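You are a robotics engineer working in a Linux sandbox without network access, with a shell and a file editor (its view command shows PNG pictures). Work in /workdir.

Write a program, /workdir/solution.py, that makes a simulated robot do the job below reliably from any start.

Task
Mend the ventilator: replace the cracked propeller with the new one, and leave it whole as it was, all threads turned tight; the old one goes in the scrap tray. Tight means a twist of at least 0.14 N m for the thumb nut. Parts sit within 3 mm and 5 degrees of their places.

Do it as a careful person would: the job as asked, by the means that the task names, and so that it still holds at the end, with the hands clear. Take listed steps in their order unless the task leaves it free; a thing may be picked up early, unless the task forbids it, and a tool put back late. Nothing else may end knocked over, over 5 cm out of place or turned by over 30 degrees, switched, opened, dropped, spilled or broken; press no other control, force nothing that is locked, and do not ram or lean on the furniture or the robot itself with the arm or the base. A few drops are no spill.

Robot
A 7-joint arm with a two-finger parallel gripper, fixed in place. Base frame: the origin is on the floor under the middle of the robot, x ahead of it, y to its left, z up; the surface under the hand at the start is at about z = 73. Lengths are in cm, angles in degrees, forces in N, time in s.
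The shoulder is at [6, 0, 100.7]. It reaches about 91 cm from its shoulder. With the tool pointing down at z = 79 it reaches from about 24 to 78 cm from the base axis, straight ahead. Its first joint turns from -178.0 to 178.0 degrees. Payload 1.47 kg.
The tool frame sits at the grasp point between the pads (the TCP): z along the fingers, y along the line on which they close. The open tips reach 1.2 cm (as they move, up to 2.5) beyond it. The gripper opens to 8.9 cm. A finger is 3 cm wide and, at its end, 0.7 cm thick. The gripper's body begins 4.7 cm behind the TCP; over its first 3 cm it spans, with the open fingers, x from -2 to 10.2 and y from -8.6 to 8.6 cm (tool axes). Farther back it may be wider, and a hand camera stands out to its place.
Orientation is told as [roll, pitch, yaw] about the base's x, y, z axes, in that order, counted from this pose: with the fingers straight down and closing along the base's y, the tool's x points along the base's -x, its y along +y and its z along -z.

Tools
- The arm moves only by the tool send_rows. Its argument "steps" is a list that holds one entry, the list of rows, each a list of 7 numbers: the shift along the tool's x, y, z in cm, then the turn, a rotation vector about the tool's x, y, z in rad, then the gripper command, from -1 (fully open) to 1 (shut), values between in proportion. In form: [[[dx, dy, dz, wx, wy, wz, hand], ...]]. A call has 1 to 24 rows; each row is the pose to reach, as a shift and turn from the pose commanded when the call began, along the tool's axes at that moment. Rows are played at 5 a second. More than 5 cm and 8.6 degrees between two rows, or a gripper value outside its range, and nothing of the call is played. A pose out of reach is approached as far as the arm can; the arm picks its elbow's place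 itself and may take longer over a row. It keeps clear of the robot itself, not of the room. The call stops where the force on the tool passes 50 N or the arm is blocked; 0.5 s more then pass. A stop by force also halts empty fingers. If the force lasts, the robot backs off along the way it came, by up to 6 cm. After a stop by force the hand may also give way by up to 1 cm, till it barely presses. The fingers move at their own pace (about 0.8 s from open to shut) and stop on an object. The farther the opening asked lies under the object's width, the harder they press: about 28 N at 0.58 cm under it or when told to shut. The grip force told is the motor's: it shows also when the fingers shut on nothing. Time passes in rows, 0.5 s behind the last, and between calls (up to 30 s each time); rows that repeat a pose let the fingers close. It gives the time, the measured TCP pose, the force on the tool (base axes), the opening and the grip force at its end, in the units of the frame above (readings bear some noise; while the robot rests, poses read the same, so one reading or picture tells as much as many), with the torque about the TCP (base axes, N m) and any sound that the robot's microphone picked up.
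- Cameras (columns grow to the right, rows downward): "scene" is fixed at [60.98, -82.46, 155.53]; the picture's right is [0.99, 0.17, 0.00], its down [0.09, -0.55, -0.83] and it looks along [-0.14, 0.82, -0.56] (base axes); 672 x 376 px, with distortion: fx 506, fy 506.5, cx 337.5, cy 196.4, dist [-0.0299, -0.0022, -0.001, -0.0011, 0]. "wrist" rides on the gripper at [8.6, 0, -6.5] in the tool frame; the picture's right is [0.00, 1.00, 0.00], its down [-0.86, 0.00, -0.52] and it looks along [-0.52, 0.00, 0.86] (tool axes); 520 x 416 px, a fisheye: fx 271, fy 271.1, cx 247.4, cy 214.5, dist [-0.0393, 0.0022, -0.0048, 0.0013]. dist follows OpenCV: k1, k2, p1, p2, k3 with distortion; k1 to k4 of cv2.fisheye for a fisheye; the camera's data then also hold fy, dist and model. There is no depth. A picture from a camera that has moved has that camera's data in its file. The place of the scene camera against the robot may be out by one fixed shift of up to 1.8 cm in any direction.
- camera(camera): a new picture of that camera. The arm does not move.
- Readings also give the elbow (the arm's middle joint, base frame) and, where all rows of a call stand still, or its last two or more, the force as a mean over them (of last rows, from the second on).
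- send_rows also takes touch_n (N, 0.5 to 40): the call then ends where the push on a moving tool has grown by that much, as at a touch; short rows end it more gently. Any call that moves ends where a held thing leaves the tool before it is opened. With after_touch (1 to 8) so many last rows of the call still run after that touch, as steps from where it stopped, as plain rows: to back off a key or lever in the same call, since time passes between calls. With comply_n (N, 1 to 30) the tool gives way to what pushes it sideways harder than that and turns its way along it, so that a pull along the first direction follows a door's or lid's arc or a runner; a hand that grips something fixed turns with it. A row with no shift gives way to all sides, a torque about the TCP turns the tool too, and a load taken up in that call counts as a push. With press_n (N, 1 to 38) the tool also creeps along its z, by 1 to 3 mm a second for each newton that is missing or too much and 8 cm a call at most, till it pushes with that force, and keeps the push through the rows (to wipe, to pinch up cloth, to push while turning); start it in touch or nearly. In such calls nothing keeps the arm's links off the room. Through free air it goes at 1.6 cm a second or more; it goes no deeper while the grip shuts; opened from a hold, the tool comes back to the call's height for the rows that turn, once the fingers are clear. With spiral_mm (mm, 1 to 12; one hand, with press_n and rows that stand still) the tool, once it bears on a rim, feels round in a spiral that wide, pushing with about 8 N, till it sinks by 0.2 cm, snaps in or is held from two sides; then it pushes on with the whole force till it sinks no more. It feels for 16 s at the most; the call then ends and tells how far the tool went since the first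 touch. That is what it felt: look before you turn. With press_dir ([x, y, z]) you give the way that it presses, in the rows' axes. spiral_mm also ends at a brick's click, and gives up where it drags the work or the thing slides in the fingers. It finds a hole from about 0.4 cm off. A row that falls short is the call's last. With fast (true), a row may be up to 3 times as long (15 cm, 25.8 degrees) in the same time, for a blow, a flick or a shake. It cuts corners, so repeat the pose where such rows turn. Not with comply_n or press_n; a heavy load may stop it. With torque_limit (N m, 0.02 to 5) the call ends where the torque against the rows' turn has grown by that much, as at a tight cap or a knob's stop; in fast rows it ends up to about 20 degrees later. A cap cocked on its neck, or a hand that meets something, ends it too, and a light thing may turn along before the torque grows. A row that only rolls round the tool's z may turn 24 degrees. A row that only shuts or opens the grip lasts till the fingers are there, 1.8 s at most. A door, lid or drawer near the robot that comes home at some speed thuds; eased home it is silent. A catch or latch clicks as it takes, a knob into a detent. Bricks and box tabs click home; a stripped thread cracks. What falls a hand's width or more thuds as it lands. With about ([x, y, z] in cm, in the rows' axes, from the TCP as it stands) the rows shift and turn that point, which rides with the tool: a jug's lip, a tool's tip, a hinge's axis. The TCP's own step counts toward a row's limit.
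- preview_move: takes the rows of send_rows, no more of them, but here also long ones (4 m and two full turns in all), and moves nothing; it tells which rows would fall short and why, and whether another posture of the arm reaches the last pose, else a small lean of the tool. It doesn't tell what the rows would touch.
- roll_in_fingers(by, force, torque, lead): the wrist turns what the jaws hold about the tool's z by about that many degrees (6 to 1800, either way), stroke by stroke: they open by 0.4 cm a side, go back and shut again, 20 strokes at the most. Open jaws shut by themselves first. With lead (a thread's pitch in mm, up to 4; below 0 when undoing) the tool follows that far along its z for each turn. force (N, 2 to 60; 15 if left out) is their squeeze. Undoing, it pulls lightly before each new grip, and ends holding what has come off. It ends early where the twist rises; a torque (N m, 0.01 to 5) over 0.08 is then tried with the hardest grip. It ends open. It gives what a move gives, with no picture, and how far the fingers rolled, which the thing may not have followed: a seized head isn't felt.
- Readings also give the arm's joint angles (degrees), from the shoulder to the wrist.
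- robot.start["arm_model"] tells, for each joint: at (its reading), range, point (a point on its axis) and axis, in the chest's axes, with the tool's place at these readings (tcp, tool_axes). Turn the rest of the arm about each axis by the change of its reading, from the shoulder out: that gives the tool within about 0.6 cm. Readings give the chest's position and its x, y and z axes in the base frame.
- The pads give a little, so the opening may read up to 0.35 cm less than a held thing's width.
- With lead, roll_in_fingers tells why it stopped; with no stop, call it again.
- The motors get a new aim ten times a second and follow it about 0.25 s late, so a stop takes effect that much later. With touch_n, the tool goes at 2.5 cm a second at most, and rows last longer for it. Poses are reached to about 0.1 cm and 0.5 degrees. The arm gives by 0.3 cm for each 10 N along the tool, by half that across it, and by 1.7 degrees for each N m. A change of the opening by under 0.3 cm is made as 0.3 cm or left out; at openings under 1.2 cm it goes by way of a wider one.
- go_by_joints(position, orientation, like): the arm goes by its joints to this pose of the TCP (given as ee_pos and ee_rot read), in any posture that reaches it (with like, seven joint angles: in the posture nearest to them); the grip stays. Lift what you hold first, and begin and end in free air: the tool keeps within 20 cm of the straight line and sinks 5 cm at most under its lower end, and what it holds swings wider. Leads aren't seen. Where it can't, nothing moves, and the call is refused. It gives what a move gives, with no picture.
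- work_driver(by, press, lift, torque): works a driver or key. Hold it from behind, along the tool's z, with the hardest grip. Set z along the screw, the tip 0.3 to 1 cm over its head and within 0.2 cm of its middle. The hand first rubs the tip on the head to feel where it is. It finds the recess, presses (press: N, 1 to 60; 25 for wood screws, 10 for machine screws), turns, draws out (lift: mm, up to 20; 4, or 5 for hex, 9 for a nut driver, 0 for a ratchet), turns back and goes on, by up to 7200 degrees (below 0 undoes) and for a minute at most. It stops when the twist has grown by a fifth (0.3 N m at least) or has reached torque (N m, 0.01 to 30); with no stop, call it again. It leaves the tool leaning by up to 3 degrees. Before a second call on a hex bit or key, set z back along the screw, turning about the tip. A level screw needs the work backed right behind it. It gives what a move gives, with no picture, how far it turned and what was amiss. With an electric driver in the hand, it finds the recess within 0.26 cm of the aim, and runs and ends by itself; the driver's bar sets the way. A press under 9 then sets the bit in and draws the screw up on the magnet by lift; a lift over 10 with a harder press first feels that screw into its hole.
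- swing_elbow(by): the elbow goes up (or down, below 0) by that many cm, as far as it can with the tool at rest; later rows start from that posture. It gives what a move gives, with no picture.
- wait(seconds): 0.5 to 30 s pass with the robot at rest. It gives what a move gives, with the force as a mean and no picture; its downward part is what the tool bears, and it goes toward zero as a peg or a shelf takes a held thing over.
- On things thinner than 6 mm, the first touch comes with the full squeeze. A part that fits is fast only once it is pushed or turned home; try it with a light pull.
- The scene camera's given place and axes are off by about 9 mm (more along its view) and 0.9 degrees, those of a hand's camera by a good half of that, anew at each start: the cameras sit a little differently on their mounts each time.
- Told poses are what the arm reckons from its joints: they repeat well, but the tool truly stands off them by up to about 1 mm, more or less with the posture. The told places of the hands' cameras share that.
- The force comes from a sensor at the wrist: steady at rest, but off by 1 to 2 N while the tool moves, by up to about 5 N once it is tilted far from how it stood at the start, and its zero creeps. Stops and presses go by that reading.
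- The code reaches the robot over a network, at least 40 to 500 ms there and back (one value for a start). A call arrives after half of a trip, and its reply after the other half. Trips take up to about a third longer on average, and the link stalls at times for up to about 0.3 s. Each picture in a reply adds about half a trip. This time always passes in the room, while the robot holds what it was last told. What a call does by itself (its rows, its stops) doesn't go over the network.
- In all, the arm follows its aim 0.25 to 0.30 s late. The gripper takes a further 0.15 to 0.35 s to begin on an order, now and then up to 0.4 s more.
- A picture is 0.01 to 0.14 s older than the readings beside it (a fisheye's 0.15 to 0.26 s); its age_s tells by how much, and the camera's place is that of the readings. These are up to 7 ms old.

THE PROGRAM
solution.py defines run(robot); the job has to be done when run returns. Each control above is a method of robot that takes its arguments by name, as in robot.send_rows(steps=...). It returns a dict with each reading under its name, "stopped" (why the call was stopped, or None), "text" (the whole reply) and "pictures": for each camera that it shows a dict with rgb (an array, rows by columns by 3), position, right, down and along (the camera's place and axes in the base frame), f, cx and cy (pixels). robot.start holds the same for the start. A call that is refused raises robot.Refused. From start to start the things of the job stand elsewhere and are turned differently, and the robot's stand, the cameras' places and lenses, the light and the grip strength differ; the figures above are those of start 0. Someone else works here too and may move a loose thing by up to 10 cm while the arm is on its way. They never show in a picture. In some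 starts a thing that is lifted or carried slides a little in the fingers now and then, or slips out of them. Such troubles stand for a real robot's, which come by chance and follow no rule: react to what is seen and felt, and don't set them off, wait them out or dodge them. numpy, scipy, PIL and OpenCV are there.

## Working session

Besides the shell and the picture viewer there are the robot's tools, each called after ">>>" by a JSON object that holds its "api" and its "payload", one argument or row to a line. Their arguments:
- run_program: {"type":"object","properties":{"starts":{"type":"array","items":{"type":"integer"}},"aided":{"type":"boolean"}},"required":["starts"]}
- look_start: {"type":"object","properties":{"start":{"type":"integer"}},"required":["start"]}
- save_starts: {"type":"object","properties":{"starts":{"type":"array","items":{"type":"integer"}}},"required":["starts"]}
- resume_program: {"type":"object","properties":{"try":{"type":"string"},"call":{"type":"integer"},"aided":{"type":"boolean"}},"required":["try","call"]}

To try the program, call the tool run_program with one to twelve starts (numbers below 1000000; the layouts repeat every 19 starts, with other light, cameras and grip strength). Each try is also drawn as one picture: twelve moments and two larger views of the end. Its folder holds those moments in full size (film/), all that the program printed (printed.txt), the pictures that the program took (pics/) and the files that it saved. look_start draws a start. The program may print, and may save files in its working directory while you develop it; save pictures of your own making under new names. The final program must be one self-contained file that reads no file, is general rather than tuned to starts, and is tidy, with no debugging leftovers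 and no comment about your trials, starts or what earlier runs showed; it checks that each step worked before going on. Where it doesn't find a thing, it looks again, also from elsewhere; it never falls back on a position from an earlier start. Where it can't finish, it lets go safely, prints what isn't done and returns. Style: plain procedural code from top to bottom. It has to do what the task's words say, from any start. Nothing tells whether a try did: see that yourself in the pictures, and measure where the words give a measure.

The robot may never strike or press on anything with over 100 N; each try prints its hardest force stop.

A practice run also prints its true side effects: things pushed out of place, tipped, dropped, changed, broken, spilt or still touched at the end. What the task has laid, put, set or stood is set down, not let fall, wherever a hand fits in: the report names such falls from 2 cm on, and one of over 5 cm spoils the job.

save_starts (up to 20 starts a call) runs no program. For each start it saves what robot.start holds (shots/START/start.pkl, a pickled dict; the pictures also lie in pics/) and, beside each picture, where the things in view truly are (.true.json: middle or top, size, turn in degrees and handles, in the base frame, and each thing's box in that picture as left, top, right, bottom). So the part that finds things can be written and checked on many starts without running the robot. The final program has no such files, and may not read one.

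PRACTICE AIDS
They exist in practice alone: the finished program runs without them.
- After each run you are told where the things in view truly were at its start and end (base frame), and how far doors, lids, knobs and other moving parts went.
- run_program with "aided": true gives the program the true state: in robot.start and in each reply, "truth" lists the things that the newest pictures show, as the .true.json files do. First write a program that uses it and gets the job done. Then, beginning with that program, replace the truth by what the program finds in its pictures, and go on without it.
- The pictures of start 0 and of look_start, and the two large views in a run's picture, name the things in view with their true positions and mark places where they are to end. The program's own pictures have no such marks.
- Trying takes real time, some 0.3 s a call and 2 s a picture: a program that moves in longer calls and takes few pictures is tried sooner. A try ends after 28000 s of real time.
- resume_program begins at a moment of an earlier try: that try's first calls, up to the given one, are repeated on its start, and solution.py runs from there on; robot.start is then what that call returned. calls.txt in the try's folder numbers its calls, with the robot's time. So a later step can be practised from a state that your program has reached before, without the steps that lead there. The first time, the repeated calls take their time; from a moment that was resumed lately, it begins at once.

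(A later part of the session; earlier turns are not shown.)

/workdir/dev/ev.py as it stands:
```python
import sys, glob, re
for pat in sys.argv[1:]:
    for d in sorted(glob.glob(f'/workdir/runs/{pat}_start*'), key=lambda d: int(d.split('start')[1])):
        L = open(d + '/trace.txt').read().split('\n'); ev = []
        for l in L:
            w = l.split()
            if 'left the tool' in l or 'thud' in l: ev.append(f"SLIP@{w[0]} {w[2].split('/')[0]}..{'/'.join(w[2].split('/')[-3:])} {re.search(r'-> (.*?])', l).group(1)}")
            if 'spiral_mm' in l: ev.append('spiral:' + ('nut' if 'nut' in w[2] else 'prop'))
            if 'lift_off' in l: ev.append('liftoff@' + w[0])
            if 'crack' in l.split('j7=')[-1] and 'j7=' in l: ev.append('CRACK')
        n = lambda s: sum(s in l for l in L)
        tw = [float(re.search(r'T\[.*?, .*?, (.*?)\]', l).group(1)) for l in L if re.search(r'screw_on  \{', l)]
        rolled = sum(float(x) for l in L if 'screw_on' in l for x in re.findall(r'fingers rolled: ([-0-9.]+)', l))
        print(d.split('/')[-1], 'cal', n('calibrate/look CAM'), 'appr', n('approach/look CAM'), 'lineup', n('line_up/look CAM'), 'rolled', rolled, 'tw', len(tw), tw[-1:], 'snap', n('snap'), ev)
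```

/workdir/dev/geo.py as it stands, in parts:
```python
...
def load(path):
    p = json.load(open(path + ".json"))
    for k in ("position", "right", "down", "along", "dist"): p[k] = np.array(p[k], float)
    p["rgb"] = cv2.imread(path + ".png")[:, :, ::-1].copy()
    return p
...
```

```bash
cd /workdir; python3 dev/ev.py 060; tail -24 runs/060_start78/trace.txt | sed 's/ventilator \[[^;]*;//' | cut -c1-260; echo; grep -n "pull_guard_off" runs/038_start78/trace.txt | cut -c1-230
```

```text
060_start78 cal 10 appr 0 lineup 0 rolled 0 tw 0 [] snap 0 []
060_start104 cal 10 appr 18 lineup 2 rolled 0 tw 0 [] snap 0 ['SLIP@196 handle..line_up/travel/move [57.12, 20.28, 94.08]', 'SLIP@230 put_nut_on..take/rise/move [67.23, 47.92, 80.5]', 'SLIP@309 put_nut_on..park/set_down/move [61.77, 10.26, 88.78]']
060_start109 cal 10 appr 11 lineup 6 rolled 2161.0 tw 5 [0.21] snap 1 []
060_start112 cal 10 appr 17 lineup 6 rolled 2201.0 tw 5 [0.33] snap 1 []
060_start113 cal 10 appr 9 lineup 6 rolled 2113.0 tw 1 [0.24] snap 1 []
060_start115 cal 10 appr 12 lineup 6 rolled 2113.0 tw 2 [0.24] snap 1 []
060_start116 cal 10 appr 9 lineup 6 rolled 2121.0 tw 7 [0.25] snap 1 []
060_start119 cal 10 appr 9 lineup 6 rolled 2123.0 tw 9 [0.21] snap 1 []
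060_start121 cal 10 appr 9 lineup 6 rolled 2161.0 tw 2 [0.34] snap 1 []
060_start123 cal 10 appr 9 lineup 6 rolled 2123.0 tw 3 [0.19] snap 1 []
060_start124 cal 10 appr 18 lineup 6 rolled 2120.0 tw 9 [0.24] snap 1 ['SLIP@185 handle..line_up/travel/move [48.26, 17.35, 94.07]']
060_start127 cal 10 appr 9 lineup 6 rolled 2113.0 tw 7 [0.24] snap 1 []
51 t60.5 prepare/look wait {'seconds': 0.5} -> [42.62, 28.5, 94.14] [0.2, 0.0, -6.3] F[0.33, -0.06, 0.1] T[0.02, 0.05, 0.0] g8.88 e130 j7=-136.0 J[28, 0, 10]b38 
52 prepare/look CAM  new [68.7, 15.2, 74.6] -94.0 0; thumb [43.2, 28.9, 86.1] -49.0 0; wire [43.2, 28.9, 87.5] -49.0 0; cracked [43.2, 28.9, 83.4] -49.0 0; scrap [20.0, 43.8, 74.2] -52.0 0; ventilator [56.6, 57.9, 86.3] -64.0 0
# remove_guard after call 52
53 t62.1 remove_guard/handle/take/approach/set_fingers/stay  {'n': 1, 'd': [0.0, 0.0, 0.0]} -> [42.62, 28.5, 94.14] [0.2, 0.1, -6.3] F[0.34, -0.07, 0.09] T[0.01, 0.05, 0.01] g6.48 e130 j7=-136.0 J[28, 0, 10]b38 
54 t64.1 remove_guard/handle/take/approach/travel/move  {'n': 7, 'd': [-0.45, 0.45, 0.14]} -> [43.17, 28.9, 93.96] [0.1, 0.1, -49.8] F[0.3, -0.3, 0.1] T[0.04, 0.05, 0.01] g6.48 e130 j7=-92.1 J[28, 2, 10]b38 
55 t65.2 remove_guard/handle/take/approach/locate/search/look wait {'seconds': 0.5} -> [43.15, 28.89, 93.97] [0.1, 0.1, -49.7] F[0.28, -0.31, 0.08] T[0.04, 0.04, 0.01] g6.48 e130 j7=-92.2 J[28, 2, 10]b38 
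56 remove_guard/handle/take/approach/locate/search/look CAM  new [68.7, 15.2, 74.6] -94.0 0; thumb [43.2, 28.9, 86.1] -49.0 0; wire [43.2, 28.9, 87.5] -49.0 0; cracked [43.2, 28.9, 83.4] -49.0 0; ventilator [56.6, 57.9, 86.3] -64.0 0; scrap [20.0, 43.8, 74.2] 
57 t66.4 remove_guard/handle/take/approach/travel/move  {'n': 2, 'd': [-0.01, -0.01, -0.03]} -> [43.15, 28.91, 93.97] [0.0, -0.4, -50.2] F[0.2, -0.4, -0.1] T[0.07, 0.04, 0.0] g6.48 e130 j7=-91.1 J[28, 2, 10]b38 
58 t67.6 step/remove_guard/handle/take/approach/move  {'touch_n': 8, 'n': 3, 'd': [-0.02, -0.02, 0.65]} -> [43.13, 28.85, 93.32] [-0.4, 0.2, -50.2] F[0.4, -0.2, 0.1] T[0.04, 0.06, 0.0] g6.48 e130 j7=-91.7 J[28, 2, 10]b38 
59 t69.7 step/remove_guard/handle/take/approach/move  {'touch_n': 3, 'n': 7, 'd': [0.0, 0.05, 2.8]} -> [43.16, 28.9, 90.61] [0.1, 0.1, -49.7] F[0.4, -0.1, 0.2] T[0.03, 0.07, 0.0] g6.48 e130 j7=-91.8 J[28, 4, 10]b38 
60 t71.6 remove_guard/handle/take/squeeze/set_fingers/stay  {'n': 1, 'd': [0.0, 0.0, 0.0]} -> [43.14, 28.88, 90.62] [0.1, 0.1, -49.7] F[-0.14, -0.68, 1.31] T[-0.19, 0.34, -0.08] g4.32 e130 j7=-91.8 J[28, 4, 10]b38 
61 t72.5 step/remove_guard/handle/take/pull_guard_off  {'n': 1, 'd': [0.0, 0.0, -0.15]} -> [43.14, 28.88, 90.62] [0.0, 0.1, -49.8] F[3.2, 2.1, -2.9] T[-0.05, 0.11, 0.04] g4.32 e130 j7=-91.8 J[28, 4, 10]b38 
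62 t73.3 step/remove_guard/handle/take/pull_guard_off  {'n': 1, 'd': [0.0, 0.0, -0.15]} -> [43.15, 28.87, 90.62] [0.0, 0.1, -49.8] F[2.2, 1.1, -4.4] T[0.15, -0.05, -0.02] g4.32 e130 j7=-91.7 J[28, 4, 10]b38 
63 t74.1 step/remove_guard/handle/take/pull_guard_off  {'n': 1, 'd': [0.0, 0.0, -0.15]} -> [43.14, 28.87, 90.62] [0.0, 0.1, -49.8] F[3.2, 1.9, -7.6] T[0.05, 0.04, -0.03] g4.32 e130 j7=-91.8 J[28, 4, 10]b38 
64 t75.0 step/remove_guard/handle/take/pull_guard_off  {'n': 1, 'd': [0.0, 0.0, -0.15]} -> [43.12, 28.86, 90.63] [0.1, 0.1, -49.7] F[3.1, 2.0, -9.1] T[0.11, -0.06, -0.01] g4.32 e130 j7=-91.8 J[28, 4, 10]b38 
65 t76.0 step/remove_guard/handle/take/pull_guard_off  {'n': 1, 'd': [0.0, 0.0, -0.15]} -> [43.19, 28.88, 91.33] [0.1, 0.1, -49.7] F[0.4, -0.3, -0.9] T[0.04, 0.07, 0.0] g4.32 e130 j7=-91.9 J[28, 4, 10]b38 heard: pop
66 t78.0 step/remove_guard/handle/take/pull_guard_off/move  {'touch_n': 12, 'n': 7, 'd': [0.03, -0.04, 1.01]} -> [43.16, 28.91, 90.73] [0.0, 0.1, -49.7] F[-2.4, -2.3, 7.2] T[-0.06, 0.21, 0.0] g4.32 e130 j7=-91.8 J[28, 4, 10]b38 
67 t79.4 step/remove_guard/handle/take/pull_guard_off/move  {'touch_n': 12, 'n': 4, 'd': [-0.01, -0.03, 0.41]} -> [43.15, 28.92, 90.72] [0.1, 0.0, -49.8] F[-3.2, -3.2, 13.6] T[-0.17, 0.3, 0.0] g4.32 e130 j7=-91.7 J[28, 4, 10]b38 
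68 t80.8 step/remove_guard/handle/take/pull_guard_off/move  {'touch_n': 12, 'n': 4, 'd': [-0.02, -0.03, 0.4]} -> [43.17, 28.93, 90.72] [0.1, 0.0, -49.8] F[-5.9, -5.5, 20.6] T[-0.24, 0.42, 0.01] g4.32 e130 j7=-91.6 J[28, 4, 10]b38 
69 t83.4 withdraw/let_go/set_fingers/stay  {'n': 1, 'd': [0.0, 0.0, 0.0]} -> [43.14, 28.91, 90.74] [0.0, 0.0, -49.7] F[0.24, -0.25, 0.2] T[0.04, 0.06, 0.01] g6.52 e130 j7=-91.7 J[28, 4, 10]b38 
70 t84.8 withdraw/let_go/move  {'n': 4, 'd': [0.0, 0.0, -2.5]} -> [43.04, 28.87, 92.01] [0.0, 0.0, -49.7] F[0.2, -0.1, 0.0] T[0.03, 0.04, 0.0] g6.52 e130 j7=-91.9 J[28, 3, 10]b38 
71 t86.0 withdraw/let_go/move  {'n': 3, 'd': [-0.03, 0.1, -1.23]} -> [43.14, 28.93, 93.26] [0.1, 0.0, -49.7] F[0.3, -0.2, 0.0] T[0.04, 0.05, 0.0] g6.52 e130 j7=-92.0 J[28, 2, 10]b38 
72 t87.1 withdraw/let_go/rise/move  {'n': 2, 'd': [-0.0, 0.0, -0.74]} -> [43.13, 28.9, 93.95] [0.0, 0.0, -49.7] F[0.2, -0.2, 0.1] T[0.03, 0.05, -0.01] g6.52 e130 j7=-92.1 J[28, 2, 10]b38 
73 t88.7 withdraw/move  {'n': 5, 'd': [0.21, -5.05, -15.05]} -> [39.17, 25.84, 109.01] [-0.1, -0.1, -51.9] F[0.3, -0.4, 0.2] T[0.06, 0.06, 0.0] g6.52 e130 j7=-91.8 J[27, -11, 10]b38 

62:61 t73.0 step/remove_guard/handle/take/pull_guard_off  {'n': 1, 'd': [0.0, 0.0, -0.15]} -> [43.09, 28.91, 90.58] [0.0, -0.3, -50.4] F[3.3, 1.9, -4.3] T[0.03, 0.07, 0.06] g4.32 e129 j7=-90.7 J[28, 4, 11]b38 
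63:62 t73.9 step/remove_guard/handle/take/pull_guard_off  {'n': 1, 'd': [0.0, 0.0, -0.15]} -> [43.09, 28.91, 90.58] [0.0, -0.3, -50.4] F[2.9, 1.7, -6.2] T[0.03, 0.07, -0.04] g4.32 e129 j7=-90.7 J[28, 4, 11]b38 
64:63 t74.7 step/remove_guard/handle/take/pull_guard_off  {'n': 1, 'd': [0.0, 0.0, -0.15]} -> [43.09, 28.91, 90.58] [0.0, -0.3, -50.3] F[3.1, 1.9, -8.4] T[0.07, 0.02, -0.02] g4.32 e130 j7=-90.7 J[28, 4, 11]b38 
65:64 t75.5 step/remove_guard/handle/take/pull_guard_off  {'n': 1, 'd': [0.0, 0.0, -0.15]} -> [43.02, 28.86, 91.05] [-0.1, -0.2, -50.3] F[0.0, -0.4, -2.1] T[0.05, 0.02, 0.0] g4.32 e130 j7=-90.8 J[28, 4, 11]b38 heard: pop
66:65 t76.3 step/remove_guard/handle/take/pull_guard_off  {'n': 1, 'd': [0.0, 0.0, -0.15]} -> [43.05, 28.92, 91.31] [0.1, -0.3, -50.3] F[0.4, -0.2, -0.8] T[0.05, 0.06, 0.0] g4.32 e130 j7=-90.8 J[28, 4, 11]b38 
```

```bash
cd /workdir; python3 - <<'E'
import pickle
last=None
for l in pickle.load(open('/workdir/runs/060_start104/log.pkl','rb')):
    t=[t for t in l['truth'] or [] if t['name']=='thumb nut']
    if t and (t[0]['centre'],t[0]['tilt'])!=last: last=(t[0]['centre'],t[0]['tilt']); print(l['n'],l['tag'][-60:],*last)
E
grep -n "left the tool" runs/060_start104/trace.txt | cut -c1-300
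```

```text
6 prepare/survey/look [46.9, 45.2, 86.1] 0
107 step/scrap_cracked_propeller/locate_tray/search/look [63.0, 6.4, 74.0] 0
202 handle_nut/handle/take/approach/locate/search/look [67.4, 48.2, 74.5] 90
238 handle_nut/handle/take/approach/locate/search/look [69.5, 50.4, 74.0] 0
316 handle_nut/handle/take/approach/locate/search/look [48.5, 15.8, 76.5] 5
201:196 t452.3 handle/fit_nut/slide_on_shaft/line_up/travel/move  {'n': 16, 'd': [41.03, 9.05, 0.07]} -> [57.12, 20.28, 94.08] [0.1, -0.2, -28.6] F[0.3, 0.6, 0.1] T[-0.08, 0.05, 0.0] g1.84 e127 j7=-132.4 J[33, 17, -13]b22 heard: thud | stopped in row 6: the held thing left the tool; the commanded po
235:230 t503.9 put_nut_on/handle_nut/handle/take/rise/move  {'n': 3, 'd': [1.0, 0.0, -2.83]} -> [67.23, 47.92, 80.5] [0.0, 19.6, -142.4] F[0.2, 0.2, 0.3] T[-0.04, 0.04, 0.0] g2.04 e109 j7=-10.6 J[50, 64, -23]b38 stopped in row 3: the held thing left the tool; the commanded pose is now the measured o
314:309 t655.9 put_nut_on/handle_nut/handle/park/set_down/move  {'n': 21, 'd': [-6.0, 0.0, 12.15]} -> [61.77, 10.26, 88.78] [0.0, 25.9, -169.5] F[-0.1, -0.2, 0.3] T[0.0, 0.01, 0.01] g1.84 e128 j7=-13.2 J[40, 13, -28]b10 heard: thud | stopped in row 8: the held thing left the tool; the commanded pose
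```

View /workdir/runs/060_start104/film.png

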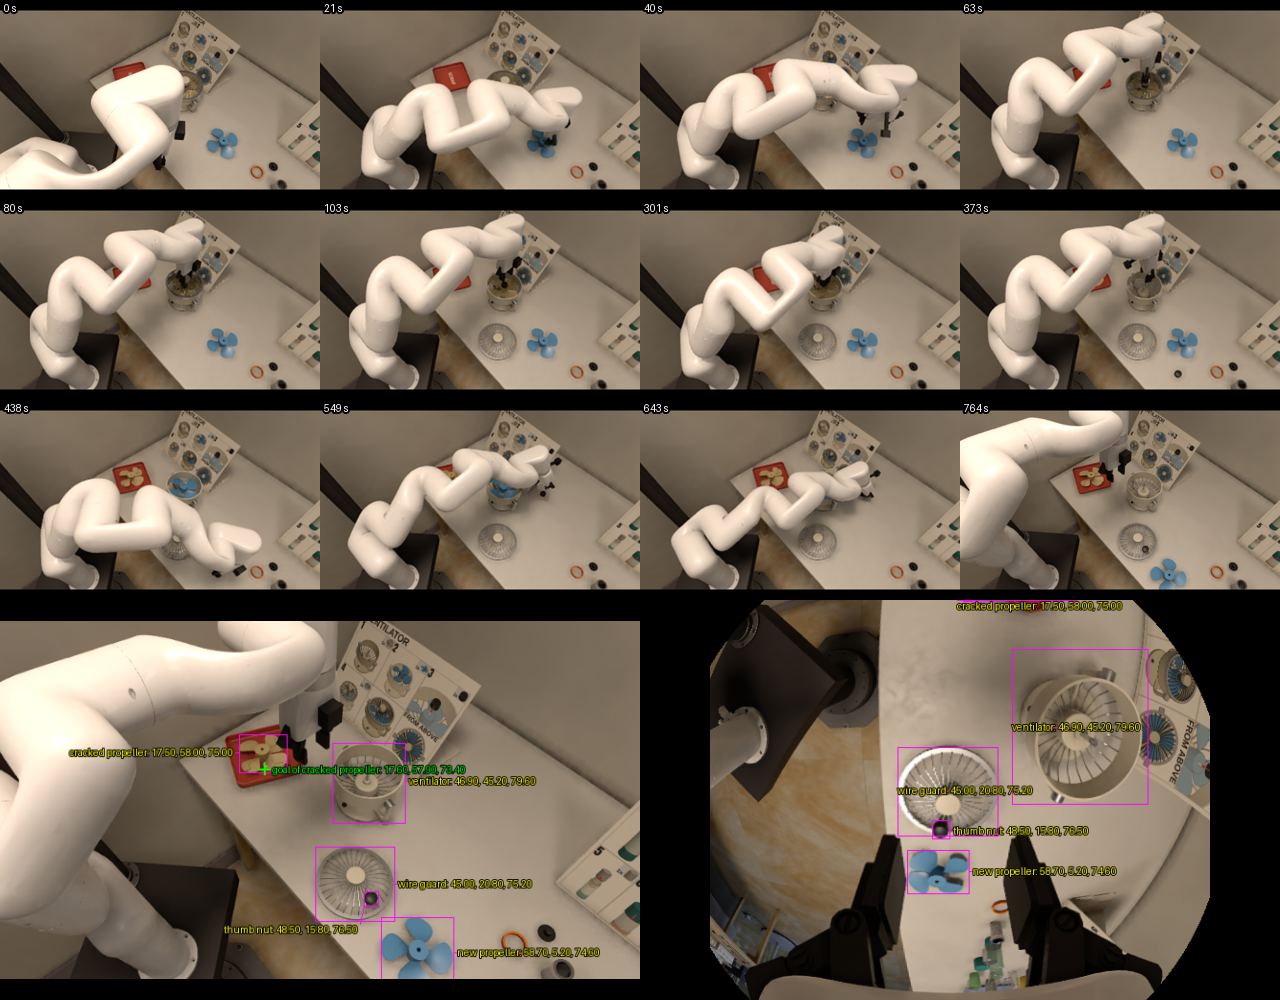

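```bash
cd /workdir; wc -l src/*; cat src/4_job.py
```

```text
  123 src/1_head.py
  376 src/2_vision.py
  126 src/3_motion.py
  562 src/4_job.py
 1187 total
# ---------------------------------------------------------------- finding things

def survey():
    """Find the ventilator, the new propeller and the tray from high up; gives the pictures taken."""
    scene = arm["robot"].start["pictures"]["scene"]
    scene = view_of(scene, np.zeros(6), white_of(scene))
    ahead = polar(bearing(arm["p"]), 20, TABLE + PROPELLER["height"])
    blades, tray = find_blue_blades(scene, ahead, 80, least=0.6), find_tray(scene, ahead, 70, slack=6)
    hints = [bearing(place) for place in (blades and blades[0], tray) if place is not None]
    visited, views = [], []
    for angle in [hint + np.clip(np.mean(hints) - hint, -10, 10) for hint in hints] + [20, 55, -15, 85]:
        if any(abs(angle - other) < 15 for other in visited):
            continue
        point = polar(angle, 44, TABLE + 39)
        if not visited:
            unfold(angle)
        move(point, angle - 20)
        visited.append(angle)
        views.append(look())
        blades = find_blue_blades(views[-1], at(point, TABLE + PROPELLER["height"]), 48)
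        sights = {"new propeller": blades and blades[0], "tray": find_tray(views[-1], point, 45, slack=2),
                  "guard": find_round(views[-1], GUARD, at(point, PARTS["guard"]["seat"]), 40, 0.55, 0.25)}
        where.update({name: place for name, place in sights.items() if place is not None and name not in where})
        if len(where) == len(sights):
            where["housing"] = at(where["guard"], RIM)
            for name in ("nut", "cracked propeller"):
                where[name] = at(where["guard"], PARTS[name]["seat"])
            return [view["picture"] for view in views]
    raise Trouble("the ventilator, the new propeller and the tray were not all found")


def calibrate():
    """Find how the hand camera sits on its mount, from the new propeller's bore seen from all
    sides; gives the pictures taken."""
    name = "new propeller"
    stations = [(-20, 0, 0), (-20, -10, 0), (-110, -10, 0), (-200, -10, 0), (-290, -10, 0), (-290, 0, 0),
                (-290, 0, 13), (-200, 0, 10), (-110, 0, 13), (-20, 0, 13)]
    for _ in range(3):
        travel(where[name], bearing(where[name]) - 20)
        locate(name)
        sights = []
        for turn, height, short in stations:
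            shy = max(0, distance(where[name], arm["shoulder"]) - reach(TRAVEL))
            height = height if distance(where[name], where["housing"]) > 22 else height / 4
            move(towards(where[name], TRAVEL + height, max(short - shy / 2, 0)), bearing(where[name]) + turn)
            view = look()
            blades = find_blue_blades(view, where[name], 4)
            bore = find_bore(view, blades[0] if blades else where[name])
            if bore is not None:
                sights.append((view["picture"], project(view, bore)))
        if len(sights) >= len(stations) - 2:
            mount, miss = solve_mount(sights, where[name])
            if miss < 1.5:
                eye["mount"] = mount
                return [picture for picture, _ in sights]
    raise Trouble("the hand camera could not be calibrated")


def search(what, finder):
    """Look for a thing round its last place, then from other sides and from higher up, and end over it."""
    present = np.clip(arm["yaw"] - bearing(where[what]), -340, -20)
    for turn, height in ((present, 0), (-20, 0), (-200, 0), (-20, 10), (-110, 10), (-200, 16), (-20, 18)):
        yaw = bearing(where[what]) + turn
        if height or turn != present or np.linalg.norm(towards(where[what], TRAVEL) - arm["p"]) > 2:
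            travel(where[what], yaw, z=TRAVEL + height)
        for _ in range(3):
            place = finder(look(), 12 + height)
            if place is None:
                break
            where[what] = place
            if np.linalg.norm(towards(place, TRAVEL) - arm["p"]) < 2:
                return place
            travel(place, yaw)
    raise Missing(f"the {what} is not to be found")


def locate_housing():
    """The axis of the open housing, seen with an empty hand."""
    place = search("housing", lambda view, half: find_housing(view, where["housing"], half))
    for name in PARTS:
        if where[name][2] > TABLE + 8:
            where[name] = at(place, where[name][2])
    return place


def locate_tray():
    return search("tray", lambda view, half: find_tray(view, where["tray"], half))


def locate(name):
    """The part's place, on the ventilator or on the table."""
    part = PARTS[name]

    def finder(view, half):
        guesses = [(at(where[name], TABLE + part["height"]), half)]
        if on_ventilator(where[name]):
            guesses.insert(0, (at(where["housing"], part["seat"]), half if name == "guard" else 1.5))
            if part is PROPELLER:
                guesses.append((at(where["housing"], PERCH), HOUSING_RADIUS - 2))
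        for guess, radius in guesses:
            place = FINDERS[name](view, guess, radius)
            if place is not None and (guess[2] > TABLE + 8 or not on_ventilator(place)):
                return place
        return None

    return search(name, finder)


def free_spot(name, avoid, lean):
    """The place on the bare table, near the robot and in easy reach, that has the most room for a part
    and for the hand, which lies back towards the robot when it leans. The nut, which can roll, is kept
    well away from the table's edge and from the end of the reach."""
    cells, radius = table_map["cells"], PARTS[name]["radius"]
    span, back = distance(cells, arm["shoulder"]), np.sin(np.radians(lean))
    hand = cells + (arm["shoulder"][:2] - cells) * (10 * back / (span + 1))[..., None]
    margins = [table_map["room"] - max(radius, 4), distance(cells, where["tray"]) - radius - 12,
               reach(TRAVEL) + 0.5 - span, span - 32 - 22 * back]
    for places, room in ((cells, max(radius, 4)), (hand, 9 * back)):
        margins.append(distance(places, where["housing"]) - 21)
        margins += [distance(places, where[other]) - PARTS[other]["radius"] - room - 1
                    for other in PARTS if other != name]
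    margins += [distance(cells, place) - 8 for place in avoid]
    margin = np.minimum.reduce(margins)
    if margin.max() < -1.5:
        raise Trouble(f"there is no room to put the {name} down")
    inland = np.minimum(table_map["room"], reach(TRAVEL) + 6 - span) if name == "nut" else 0
    return cells[peak(np.minimum(margin, 2.5) + 0.15 * inland - 0.02 * span)]


# ---------------------------------------------------------------- taking and putting down

def approach(name):
    """Bring the open fingers round a part, looking again on the way down in case it is moved.
    A part beyond the upright hand's reach is approached with a lean."""
    part = PARTS[name]
    set_fingers(part["opening"])
    for _ in range(6):
        travel(where[name], grip_yaw(name))
        if name != "guard" and on_ventilator(where[name]):
            locate_housing()
        place = locate(name)
        if name != "guard" and abs(place[2] - part["seat"]) < 1:
            place = where[name] = at(where["housing"], place[2])
        z = place[2] + part["grip"]
        beyond = 0 if on_ventilator(place) else distance(place, arm["shoulder"]) - reach(z + 3)
        yaw, lean = (bearing(place) - 180, np.clip(6 + 2 * beyond, 10, 28)) if beyond > 0 else (grip_yaw(name), 0)
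        z += 0.7 * np.sin(np.radians(lean)) * (name != "nut")
        travel(place, yaw)
        for height in (7, 2.8, 0):
            if height == 7 and on_ventilator(place):
                continue
            point = at(place, z + height) if lean or height < 7 else towards(place, z + height)
            touched = move(point, yaw, lean, step=0.5, within=0.1 if height == 2.8 else 0.4, touch=8 if height else 3)
            if touched and arm["p"][2] > z + 0.35:
                break
            seen = place if on_ventilator(place) else FINDERS[name](look(), place, 11 if height else 2)
            if seen is None or distance(seen, place) > 0.9:
                where[name] = place if seen is None else seen
                break
            if height == 7:
                place = where[name] = seen
        else:
            return
        move(arm["p"] + 2 * UP, lean=lean, step=1)
    raise Trouble(f"the fingers do not get round the {name}")


def grip_yaw(name):
    """A lying nut is taken with its cap towards the camera, a propeller with a gap between two blades."""
    if tumbled.get(name) == 90:
        return clear_yaw(name, where[name], heading[name], 180, wrapped(heading[name] - bearing(where[name])) - 180)
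    if "propeller" in name and name in heading:
        return clear_yaw(name, where[name], heading[name] + 45, 90)
    return clear_yaw(name, where[name])


def hold(name, width, lean):
    """Book a part as held, and see that it is."""
    arm.update(holds=name, held_width=width, held_heading=heading.get(name, 0) - arm["yaw"], held_lean=lean)
    note(arm["reply"])


def take(name):
    """Take a part off the table or the ventilator and lift it to the travel height. It is to be stood down
    at the lean that it was taken with, but a tumbled nut at one that tips it a quarter turn on."""
    approach(name)
    fitted, lean = on_ventilator(where[name]), arm["lean"] * (arm["lean"] > 5)
    if fitted and name == "nut":
        unscrew()
    squeeze(name)
    tipping = TIPPING if tumbled.pop(name, 0) else 0
    hold(name, PARTS[name]["width"], lean or tipping)
    if fitted and name == "guard":
        pull_guard_off()
    height = 5 if fitted and "propeller" in name else 1.5
    for _ in range(3):
        top = at(arm["p"], where[name][2] + PARTS[name]["grip"] + height)
        if not move(top, lean=lean, step=0.5, touch=6):
            rise(lean)
            return
        stay(4, comply_n=1.5)
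    raise Trouble(f"the {name} does not come free")


def take_fallen_nut():
    """Take the nut off the rear grille, however it lies, with the fingers between the motor and the wall."""
    part = PARTS["nut"]
    set_fingers(part["opening"])
    axis = locate_housing()
    for turn in (-90, -180, -270):
        travel(axis, bearing(axis) + turn)
        side = fallen_nut_side(look(), axis)
        if side is not None:
            break
    else:
        raise Trouble("the nut is neither on the table nor in the housing")
    spot, z = axis[:2] + 4.8 * unit(side), GRILLE + part["height"] + part["grip"]
    travel(spot, clear_yaw("nut", axis, side, 180))
    if not move(towards(spot, z + 2.8), step=0.5, within=0.1, touch=5):
        move(towards(spot, z), step=0.3, touch=3)
    set_fingers(part["height"] - 0.85)
    hold("nut", np.clip(arm["reply"]["finger_gap"], part["height"], part["width"] + 0.4), 0)
    rise()


def pull_guard_off():
    """Pull a little harder at a time till the guard pops off, but do not carry the ventilator with it."""
    start, rest = arm["p"].copy(), arm["reply"]["contact_force"][2]
    for _ in range(20):
        pull = rest - send([[0, 0, -0.15, 0, 0, 0]])["contact_force"][2]
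        if arm["p"][2] > start[2] + 0.5:
            if pull < 6:
                return
            break
    move(start - 0.3 * UP, step=0.2, touch=12)
    raise Trouble("the guard does not come off")


def roll(degrees, torque, height):
    """Turn the nut in the fingers from a level pose on the shaft; gives why it stopped and how many turns it
    went. The hand centres itself on the nut as it rolls, and so tells where the shaft is."""
    move(at(where["housing"], PARTS["nut"]["seat"] + PARTS["nut"]["grip"] + height), step=0.3, within=0.1)
    lead = 10 * PITCH * np.sign(degrees)
    reply = note(arm["robot"].roll_in_fingers(by=degrees, force=25, lead=float(lead), torque=torque))
    arm["hand"] = 1.0 if gripping(PARTS["nut"]["width"]) else 1 - 2 * reply["finger_gap"] / 8.9
    where["housing"] = at(arm["p"], RIM)
    return reply["stopped"] or "", abs(reply.get("fingers rolled", 0)) / 360


def unscrew():
    turns = 0.0
    for _ in range(7):
        stopped, turned = roll(-720, 0.45, PITCH * min(turns, THREAD_TURNS))
        turns += turned
        if "come off" in stopped or "hold nothing" in stopped or turns > THREAD_TURNS + 2:
            return


def set_down(spot, floor):
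    """Lower the held part till it stands on the floor, and let go. Tells whether it got there."""
    name, lean = arm["holds"], arm["held_lean"]
    part = PARTS[name]
    yaw = bearing(spot) - 180 if lean else clear_yaw(name, at(spot, floor))
    z = floor + part["height"] + part["grip"]
    travel(spot, yaw, min(lean, arm["lean"]))
    move(at(spot, z + 4.5), yaw, lean, step=0.7 if lean else 3)
    for _ in range(3):
        if not move(at(spot, z + 1.2), yaw, lean, step=0.5, touch=2.5):
            break
    for _ in range(3):
        move(at(spot, z - 1.2), yaw, lean, step=0.2, touch=2.5)
        if arm["p"][2] < z + 0.5:
            break
    if arm["p"][2] > z + 1.0:
        rise(lean)
        return False
    where[name], heading[name] = at(spot, floor + part["height"]), arm["yaw"] + arm["held_heading"]
    let_go(name)
    return True


def let_go(name):
    set_fingers(PARTS[name]["opening"])
    move(arm["p"] + 2.5 * UP, lean=arm["lean"], step=1)
    rise()


def park():
    """Stand the held part on a free spot of the table."""
    tried = []
    for _ in range(4):
        tried.append(free_spot(arm["holds"], tried, arm["held_lean"]))
        if set_down(tried[-1], TABLE):
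            return True
    raise Trouble(f"the {arm['holds']} could not be put down")


def handle(name, put):
    """Take a part and put it where it belongs. Begins anew if it slips or had to be stood down on the way."""
    for _ in range(8):
        try:
            alone_in_housing = [other for other in PARTS if on_ventilator(where[other])] == [name]
            if name == "nut" and alone_in_housing:
                take_fallen_nut()
            else:
                take(name)
            if (put is park or not arm["held_lean"]) and put():
                return
            if arm["holds"]:
                park()
                locate_housing()
        except Slipped:
            where[name] = at(arm["p"], where[name][2] if distance(arm["p"], where[name]) < 3 else TABLE)
            print(f"The {name} is not in the fingers; looking for it.")
            let_go(name)
    raise Trouble(f"the {name} could not be put in its place")


# ---------------------------------------------------------------- the steps of the job

def scrap():
    """Lay the held propeller in the tray and see that it lies there."""
    name = arm["holds"]
    travel(where["tray"], clear_yaw(name, where["tray"]))
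    tray = find_tray(look(), where["tray"], 12)
    return set_down(where["tray"] if tray is None else tray, TRAY_FLOOR) and distance(locate_tray(), locate(name)) < 2


def line_up(yaw):
    """Hold the part upright just over the ventilator, on its axis. Gives the hand's yaw and lean and the
    way from the part's foot to the TCP, or None if the part sits too badly in the fingers."""
    name = arm["holds"]
    part = PARTS[name]
    travel(where["housing"], yaw)
    top, tilt = held_pose(look(), name)
    for _ in range(4):
        if abs(tilt) > 7 or abs(top[0]) > 0.8:
            return None
        lean = -tilt * (abs(tilt) > 1.5)
        offset = part["height"] * UP - attitude(yaw, lean) @ top
        move(at(where["housing"], RIM + 1.0) + offset, yaw, lean, step=1.5, within=0.08)
        before, (top, tilt) = top, held_pose(look(), name)
        if np.linalg.norm(top - before) < 0.15:
            return yaw, lean, offset
    return None


def foot_height(pose):
    return arm["p"][2] - pose[2][2]


def lower_on(pose, foot):
    """Lower the lined-up part till it touches, but with its foot no lower than this."""
    yaw, lean, offset = pose
    move(at(where["housing"], foot) + offset, yaw, lean, step=0.25, touch=2.5)


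def lift_off(pose):
    move(at(arm["p"], RIM + 1.0 + pose[2][2]), lean=pose[1], step=0.5)


def ease_off():
    for _ in range(3):
        if np.linalg.norm(stay(8, press_n=1, comply_n=2)["contact_force"]) < 3:
            break


def slide_on_shaft(yaw, seat):
    """Put the held part over the shaft, feeling for its hole if need be. Tells whether its foot reached the seat."""
    for _ in range(3):
        pose = line_up(yaw)
        if pose is None:
            return False
        lower_on(pose, seat - 0.6)
        for attempt in range(6):
            if foot_height(pose) < seat - 0.45:
                break
            if attempt == 1 and foot_height(pose) > SHAFT_TIP - 0.3:
                stay(5, press_n=7, spiral_mm=4)
            stay(8, press_n=5, comply_n=2)
            if abs(foot_height(pose) - seat) < 0.33:
                ease_off()
                return True
        lift_off(pose)
    return False


def fit_propeller():
    name = "new propeller"
    yaw = clear_yaw(name, where["housing"], heading["fitted blades"] - arm["held_heading"], 90)
    if not slide_on_shaft(yaw, PROPELLER["seat"] - PROPELLER["height"]):
        return False
    where[name] = at(where["housing"], PROPELLER["seat"])
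    let_go(name)
    return distance(locate_housing(), locate(name)) < 0.5


def fit_nut():
    part = PARTS["nut"]
    if not slide_on_shaft(bearing(where["housing"]) - 30, part["seat"] - part["height"] + PITCH * THREAD_TURNS):
        return False
    where["nut"] = at(where["housing"], part["seat"])
    set_fingers(4.4)
    tight = screw_on()
    let_go("nut")
    return distance(locate_housing(), locate("nut")) < 0.6 and tight


def screw_on():
    """Run the nut down its thread and draw it tight. Tells whether it is both down and tight."""
    turns = 0.0
    for _ in range(7):
        stopped, turned = roll(720, 0.25, PITCH * max(THREAD_TURNS - turns, 0))
        turns += turned
        if "twist" in stopped or "hold nothing" in stopped:
            break
    if not THREAD_TURNS - 1 < turns < THREAD_TURNS + 6:
        return False
    yaw = bearing(arm["p"]) + np.clip(arm["yaw"] - bearing(arm["p"]), -300, -40)
    move(at(where["housing"], PARTS["nut"]["seat"] + PARTS["nut"]["grip"]), yaw, step=0.3, within=0.1)
    rest = arm["reply"]["ft_torque"][2]
    squeeze("nut")
    for _ in range(30):
        if send([[0, 0, 0, 0, 0, np.radians(0.5)]] * 2)["ft_torque"][2] - rest >= TIGHT:
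            return gripping(PARTS["nut"]["width"])
    return False


def guard_yaw():
    """The hand's yaw at which the held guard's spokes stand as they did at first."""
    middle = bearing(where["housing"]) - 180
    travel(where["housing"], middle + np.clip(wrapped(-arm["held_heading"] - middle), -156, 156))
    view = look()
    spokes = spokes_heading(view, arm["p"] + arm["R"] @ held_pose(view, "guard")[0])
    return arm["yaw"] + wrapped(heading["fitted spokes"] - spokes, 360 / SPOKES)


def fit_guard():
    part = PARTS["guard"]
    seat, yaw = part["seat"] - part["height"], guard_yaw()
    for _ in range(3):
        pose = line_up(yaw)
        if pose is None:
            return False
        lower_on(pose, seat - 0.8)
        snapped = False
        for force in (8, 16, 24, 30, 34, 38, 38):
            if snapped or abs(foot_height(pose) - seat) > 0.7 and force > 8:
                break
            snapped = "snap" in stay(8, press_n=force, comply_n=3).get("heard", "")
        ease_off()
        if snapped or holds_fast():
            where["guard"] = at(where["housing"], part["seat"])
            let_go("guard")
            return distance(locate("guard"), where["housing"]) < 1
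        lift_off(pose)
    return False


def holds_fast():
    """Try the gripped guard with a light pull."""
    rest, start = arm["reply"]["contact_force"][2], arm["p"][2]
    for _ in range(10):
        if rest - send([[0, 0, -0.08, 0, 0, 0]])["contact_force"][2] > 4:
            ease_off()
            return True
        if arm["p"][2] > start + 0.3:
            break
    return False


def prepare():
    """Find everything and calibrate the hand camera; the guard's known size settles its place along its view."""
    pictures = survey() + calibrate()
    locate("new propeller")
    map_table([view_of(picture, eye["mount"], eye["white"]) for picture in pictures])
    where["housing"] = at(locate("guard"), RIM)
    view = look()
    heading["fitted spokes"] = spokes_heading(view, where["guard"])
    eye["mount"][:3] -= view["axes"] @ fit_size(view, GUARD, where["guard"])[1]


def remove_guard():
    handle("guard", park)


def handle_nut(put):
    """Tells whether the nut got to its place. One that is nowhere to be seen is sought under the blades later."""
    try:
        handle("nut", put)
    except Missing as reason:
        print(f"Looked round, but {reason}; the propeller has to come off.")
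        where["nut"] = at(where["housing"], GRILLE)
        return False
    return True


def remove_nut():
    handle_nut(park)


def scrap_cracked_propeller():
    name = "cracked propeller"
    locate_tray()
    locate_housing()
    heading[name] = heading["fitted blades"] = tan_blades_heading(look(), where[name])
    handle(name, scrap)
    locate_housing()


def put_new_propeller_on():
    """A nut that has fallen into the housing comes out first."""
    if on_ventilator(where["nut"]):
        handle("nut", park)
    handle("new propeller", fit_propeller)


def put_nut_on():
    for _ in range(3):
        if handle_nut(fit_nut):
            return
        handle("new propeller", park)
        put_new_propeller_on()
    raise Trouble("the nut could not be put in its place")


def put_guard_on():
    handle("guard", fit_guard)


def withdraw():
    """Stand down whatever is still held and take the hand clear of everything."""
    try:
        if arm["holds"] and np.linalg.norm(arm["p"] - where[arm["holds"]]) < 2.5:
            let_go(arm["holds"])
        if arm["holds"]:
            park()
        rise()
        move(polar(bearing(arm["p"]), 42, TABLE + 36), bearing(arm["p"]) - 90)
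    except (Trouble, Slipped, arm["robot"].Refused) as reason:
        print("The hand could not be taken clear:", reason)


def run(robot):
    for state in (arm, eye, where, heading, tumbled, table_map):
        state.clear()
    arm.update(robot=robot, hand=-1.0, holds=None,
               shoulder=np.add(robot.start["chest position"], robot.start["arm_model"]["point"][1]))
    eye["mount"] = np.zeros(6)
    note(robot.start)
    steps = [("find the parts", prepare), ("take the guard off", remove_guard), ("take the nut off", remove_nut),
             ("scrap the cracked propeller", scrap_cracked_propeller), ("fit the new propeller", put_new_propeller_on),
             ("screw the nut on tight", put_nut_on), ("snap the guard on", put_guard_on)]
    for number, (_, step) in enumerate(steps):
        try:
            step()
        except (Trouble, robot.Refused) as reason:
            print(f"Stopped: {reason}. Not done:", ", ".join(title for title, _ in steps[number:]))
            break
    else:
        print("The ventilator is mended.")
    withdraw()
```

```bash
cd /workdir; cat src/1_head.py src/3_motion.py; cat dev/build.sh dev/ed.py
```

```text
"""Mend the ventilator: guard off, thumb nut off, cracked propeller into the scrap tray,
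new propeller on, thumb nut on and tight, guard snapped back on.

Lengths are in cm and angles in degrees. A part's place is the middle of its top.
"""
import cv2
import numpy as np
from scipy.optimize import least_squares, minimize
from scipy.spatial.transform import Rotation

TABLE = 73.0
TRAVEL = TABLE + 21.0       # height of the TCP at which a held part clears the ventilator
RIM = TABLE + 13.3          # top of the housing
SHAFT_TIP = TABLE + 13.25
PERCH = RIM + 2.6           # top of a propeller that has fallen onto the rim and the shaft
GRILLE = TABLE + 6.0        # the rear grille round the motor, inside the housing
HOUSING_RADIUS = 10.8       # with its pivots
TRAY_FLOOR = TABLE + 0.4
TRAY_SIDE = 18.8
PITCH = 0.125               # of the nut's thread
THREAD_TURNS = 6
TIGHT = 0.22                # N m
TIPPING = 65                # the lean at which a held nut falls onto its next face when let go

# Outlines are arcs about an upright axis: radius, depth under the top, and first and last
# angle counted from the side that faces the camera.
HOUSING = [(8.38, 0.25, 0, 360), (8.41, 5.0, 60, 300)]
GUARD = [(8.33, 3.55, 0, 360), (9.27, 3.42, 0, 360), (2.1, 0.08, 0, 360)]
NUT = [(1.46, 0.56, 70, 290)]
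NUT_HELD = [(1.35, 0.29, 110, 250), (1.31, 2.26, -55, 55)]
HUB = [(2.12, 0.06, 0, 360), (0.42, 0.05, 0, 360)]
HUB_HELD = [(2.1, 0.0, 0, 360), (0.42, 0.0, 0, 360), (2.07, 3.22, -30, 30)]

# The guard's spokes, and circles on their dome: radius, and depth under the top.
SPOKES = 30
DOME = [(4.5, 1.85), (5.0, 1.9), (5.5, 2.0), (6.0, 2.05), (6.5, 2.2), (7.0, 2.4)]

# The nut's shape and the mouth of its hole as circles: radius, and height over its middle.
NUT_BODY = [(0.0, 0.97), (0.9, 0.8), (1.43, 0.55), (1.39, -1.05)]
NUT_HOLE = [(0.37, -1.05)]

# The hand's widest points in the tool's axes.
HAND = [(11, 0, 0), (10, 3, 0), (10, -3, 0)] + [(x, y, 0) for x in (-4, 2) for y in np.linspace(-8.6, 8.6, 9)]
FINGERS = [(x, y, 0) for x in (-1.5, 1.5) for y in (-4, 4)]

# width: between the pads; grip: how far the TCP stands over the top; seat: top when fitted.
PROPELLER = dict(width=4.1, opening=5.6, height=3.2, radius=7.7, grip=1.1, seat=TABLE + 12.0,
                 outline=HUB, held_outline=HUB_HELD)
PARTS = {
    "guard": dict(width=4.32, opening=6.5, height=4.42, radius=9.3, grip=0.8, seat=TABLE + 16.72,
                  outline=GUARD, held_outline=GUARD),
    "nut": dict(width=2.96, opening=4.8, height=2.1, radius=1.5, grip=0.85, seat=TABLE + 14.1,
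                outline=NUT, held_outline=NUT_HELD),
    "cracked propeller": PROPELLER,
    "new propeller": PROPELLER,
}

UP = np.array([0.0, 0.0, 1.0])
POINTING_DOWN = np.diag([-1.0, 1.0, -1.0])

arm = {}        # the robot, its last reading and what it holds
eye = {}        # the hand camera's mounting error and white balance
where = {}      # the last seen place of each thing
heading = {}    # how each part is turned about the vertical
tumbled = {}    # how far a part on the table is tipped from upright
table_map = {}  # the bare part of the table


class Trouble(Exception):
    """The job cannot go on."""


class Missing(Trouble):
    """A thing is nowhere to be seen."""


class Slipped(Exception):
    """The held part has left the fingers."""


# ---------------------------------------------------------------- geometry

def unit(angle):
    return np.array([np.cos(np.radians(angle)), np.sin(np.radians(angle))])


def distance(a, b):
    """Level distance."""
    return np.linalg.norm(np.asarray(a)[..., :2] - np.asarray(b)[..., :2], axis=-1)


def at(place, z):
    return np.array([place[0], place[1], z], float)


def wrapped(angle, period=360):
    return (angle + period / 2) % period - period / 2


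def bearing(place):
    x, y = np.asarray(place)[:2] - arm["shoulder"][:2]
    return np.degrees(np.arctan2(y, x))


def polar(angle, radius, z):
    return at(arm["shoulder"][:2] + radius * unit(angle), z)


def reach(z):
    """How far from the shoulder's axis the TCP gets at this height, pointing down."""
    return 7.0 + np.sqrt(64.3 ** 2 - (z + 24.7 - arm["shoulder"][2]) ** 2)


def towards(place, z, short=0.0):
    """The point over a place, or as near to it as the arm reaches."""
    return polar(bearing(place), min(distance(place, arm["shoulder"]), reach(z) - 0.3) - short, z)


def attitude(yaw, lean=0.0):
    """The tool's axes; a lean swings the fingers about their closing line, to the camera's side."""
    return Rotation.from_euler("ZY", [yaw, lean], degrees=True).as_matrix() @ POINTING_DOWN


# ---------------------------------------------------------------- motion

def note(reply):
    """Take in a reading. The last joint tells which full turn the yaw is in."""
    arm["reply"] = reply
    arm["p"] = np.array(reply["ee_pos"], float)
    arm["R"] = Rotation.from_euler("xyz", reply["ee_rot"], degrees=True).as_matrix() @ POINTING_DOWN
    expected = bearing(arm["p"]) - 180 - reply["joint angles"][6]
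    arm["yaw"] = expected + wrapped(np.degrees(np.arctan2(-arm["R"][0, 1], arm["R"][1, 1])) - expected)
    arm["lean"] = np.degrees(np.arcsin(arm["R"][2, 0]))
    if arm["holds"] and not gripping(arm["held_width"]):
        raise Slipped
    return reply


def gripping(width):
    return abs(arm["reply"]["finger_gap"] - width) < 0.45


def send(rows, **options):
    steps = [[[*map(float, row), arm["hand"]] for row in rows]]
    return note(arm["robot"].send_rows(steps=steps, **options))


def stay(rows, **options):
    return send([np.zeros(6)] * rows, **options)


def set_fingers(gap):
    arm.update(hand=float(np.clip(1 - 2 * gap / 8.9, -1, 1)), holds=None)
    stay(1)


def squeeze(name):
    set_fingers(PARTS[name]["width"] - 0.85)


def move(point, yaw=None, lean=0.0, step=4.0, within=0.4, touch=None):
    """Go straight to a pose. With touch, end at a push of so many newtons and tell whether there was one."""
    yaw = arm["yaw"] if yaw is None else yaw
    options = {"touch_n": touch} if touch else {}
    arrivals = 0
    for _ in range(9):
        if step >= 3:
            raise_elbow()
        askew = np.degrees(Rotation.from_matrix(arm["R"].T @ attitude(yaw, lean)).magnitude())
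        if arrivals == 3 or arrivals and np.linalg.norm(point - arm["p"]) < within and askew < 0.5 + 3 * within:
            break
        share = min(1, 160 / max(abs(yaw - arm["yaw"]), 1), 22 * step / max(np.linalg.norm(point - arm["p"]), 1e-6))
        shift = share * (point - arm["p"]) @ arm["R"]
        turn = Rotation.from_matrix(arm["R"].T @ attitude(arm["yaw"] + share * (yaw - arm["yaw"]), lean)).as_rotvec()
        count = max(1, int(np.ceil(max(np.linalg.norm(shift) / step, np.degrees(np.linalg.norm(turn)) / 8.2))))
        rows = [np.append(shift, turn) * min(k / count, 1) for k in range(1, count + 2)]
        stopped = send(rows, **options)["stopped"]
        if stopped and touch:
            return True
        if stopped:
            raise Trouble("the arm was stopped: " + stopped)
        arrivals += share == 1
    if np.linalg.norm(point - arm["p"]) > 2:
        raise Trouble("the arm does not get where it has to")
    return False


def raise_elbow():
    """Long moves and turns draw the elbow aside, till a joint meets its end; swing it back up."""
    if abs((arm["reply"]["elbow"] - arm["shoulder"])[:2] @ unit(bearing(arm["p"]) + 90)) > 5:
        note(arm["robot"].swing_elbow(by=30))


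def unfold(angle):
    """Go high over the table at a bearing, in the posture from which the arm is free to turn either way."""
    point = polar(angle, 44, TABLE + 39)
    move(towards(arm["p"], max(arm["p"][2], point[2] - 2)), within=3)
    try:
        note(arm["robot"].go_by_joints(position=point.tolist(), orientation=[0, 0, float(angle - 20)],
                                       like=[float(angle), -5, 0, 95, 0, 90, -160]))
    except arm["robot"].Refused:
        pass


def rise(lean=0.0):
    """Up to the travel height: straight up as far as the arm reaches, then drawing in."""
    if arm["p"][2] < TRAVEL - 0.6:
        if distance(arm["p"], towards(arm["p"], TRAVEL)) > 1:
            above = arm["p"] + 3 * UP if arm["lean"] > 5 else towards(arm["p"], arm["p"][2] + 3)
            move(above, lean=arm["lean"], step=1.5)
        move(towards(arm["p"], TRAVEL), lean=lean, step=2.5)


def travel(place, yaw, lean=0.0, z=TRAVEL):
    rise(lean)
    if not arm["holds"] and abs(arm["reply"]["joint angles"][0] - bearing(arm["p"])) > 80:
        unfold(bearing(place))
    move(towards(place, z), yaw, lean, step=3.0 if arm["holds"] else 4.5)


def look():
    """A picture from the hand, once the arm has settled."""
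    note(arm["robot"].wait(seconds=0.5))
    picture = arm["robot"].camera(camera="wrist")["pictures"]["wrist"]
    if "white" not in eye:
        eye["white"] = white_of(picture)
    return view_of(picture, eye["mount"], eye["white"])


def clear_yaw(name, place, wanted=0, period=5, liked=-60):
    """A yaw that differs from the wanted one by whole periods, that the wrist allows and that keeps the hand
    off the housing and the fingers off the other parts. The liked one is counted from the place's bearing."""
    yaws = wanted + period * np.arange(-720 // period, 720 // period)
    yaws = yaws[np.abs(yaws - bearing(place) + 180) <= 162]

    def clearance(yaw):
        hand, fingers = place + HAND @ attitude(yaw).T, place + FINGERS @ attitude(yaw).T
        gaps = [distance(fingers, where[other]).min() - PARTS[other]["radius"] for other in PARTS if other != name]
        return min(distance(hand, where["housing"]).min() - HOUSING_RADIUS, 2, *gaps)

    if on_ventilator(place):
        return min(yaws, key=lambda yaw: abs(yaw - bearing(place) + 90))
    return max(yaws, key=lambda yaw: 100 * clearance(yaw) - abs(yaw - bearing(place) - liked))


def on_ventilator(place):
    return distance(place, where["housing"]) < HOUSING_RADIUS


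cd /workdir; cat src/1_head.py src/2_vision.py src/3_motion.py src/4_job.py > dev/sol.py
cp dev/sol.py solution.py; [ "$1" = hook ] && cat dev/hook.py >> solution.py; python3 -m pyflakes dev/sol.py 2>/dev/null; python3 -c "import ast;ast.parse(open('/workdir/solution.py').read())"; wc -l solution.py
H, Vn, M, J = ('/workdir/src/' + f for f in ('1_head.py', '2_vision.py', '3_motion.py', '4_job.py'))
def sub(path, a, b):
    s = open(path).read(); assert s.count(a) == 1, (path, a, s.count(a)); open(path, 'w').write(s.replace(a, b))
def between(path, a, b, text):
    s = open(path).read(); i = s.index(a); j = s.index(b, i) if b else len(s); open(path, 'w').write(s[:i] + text + s[j:])
```

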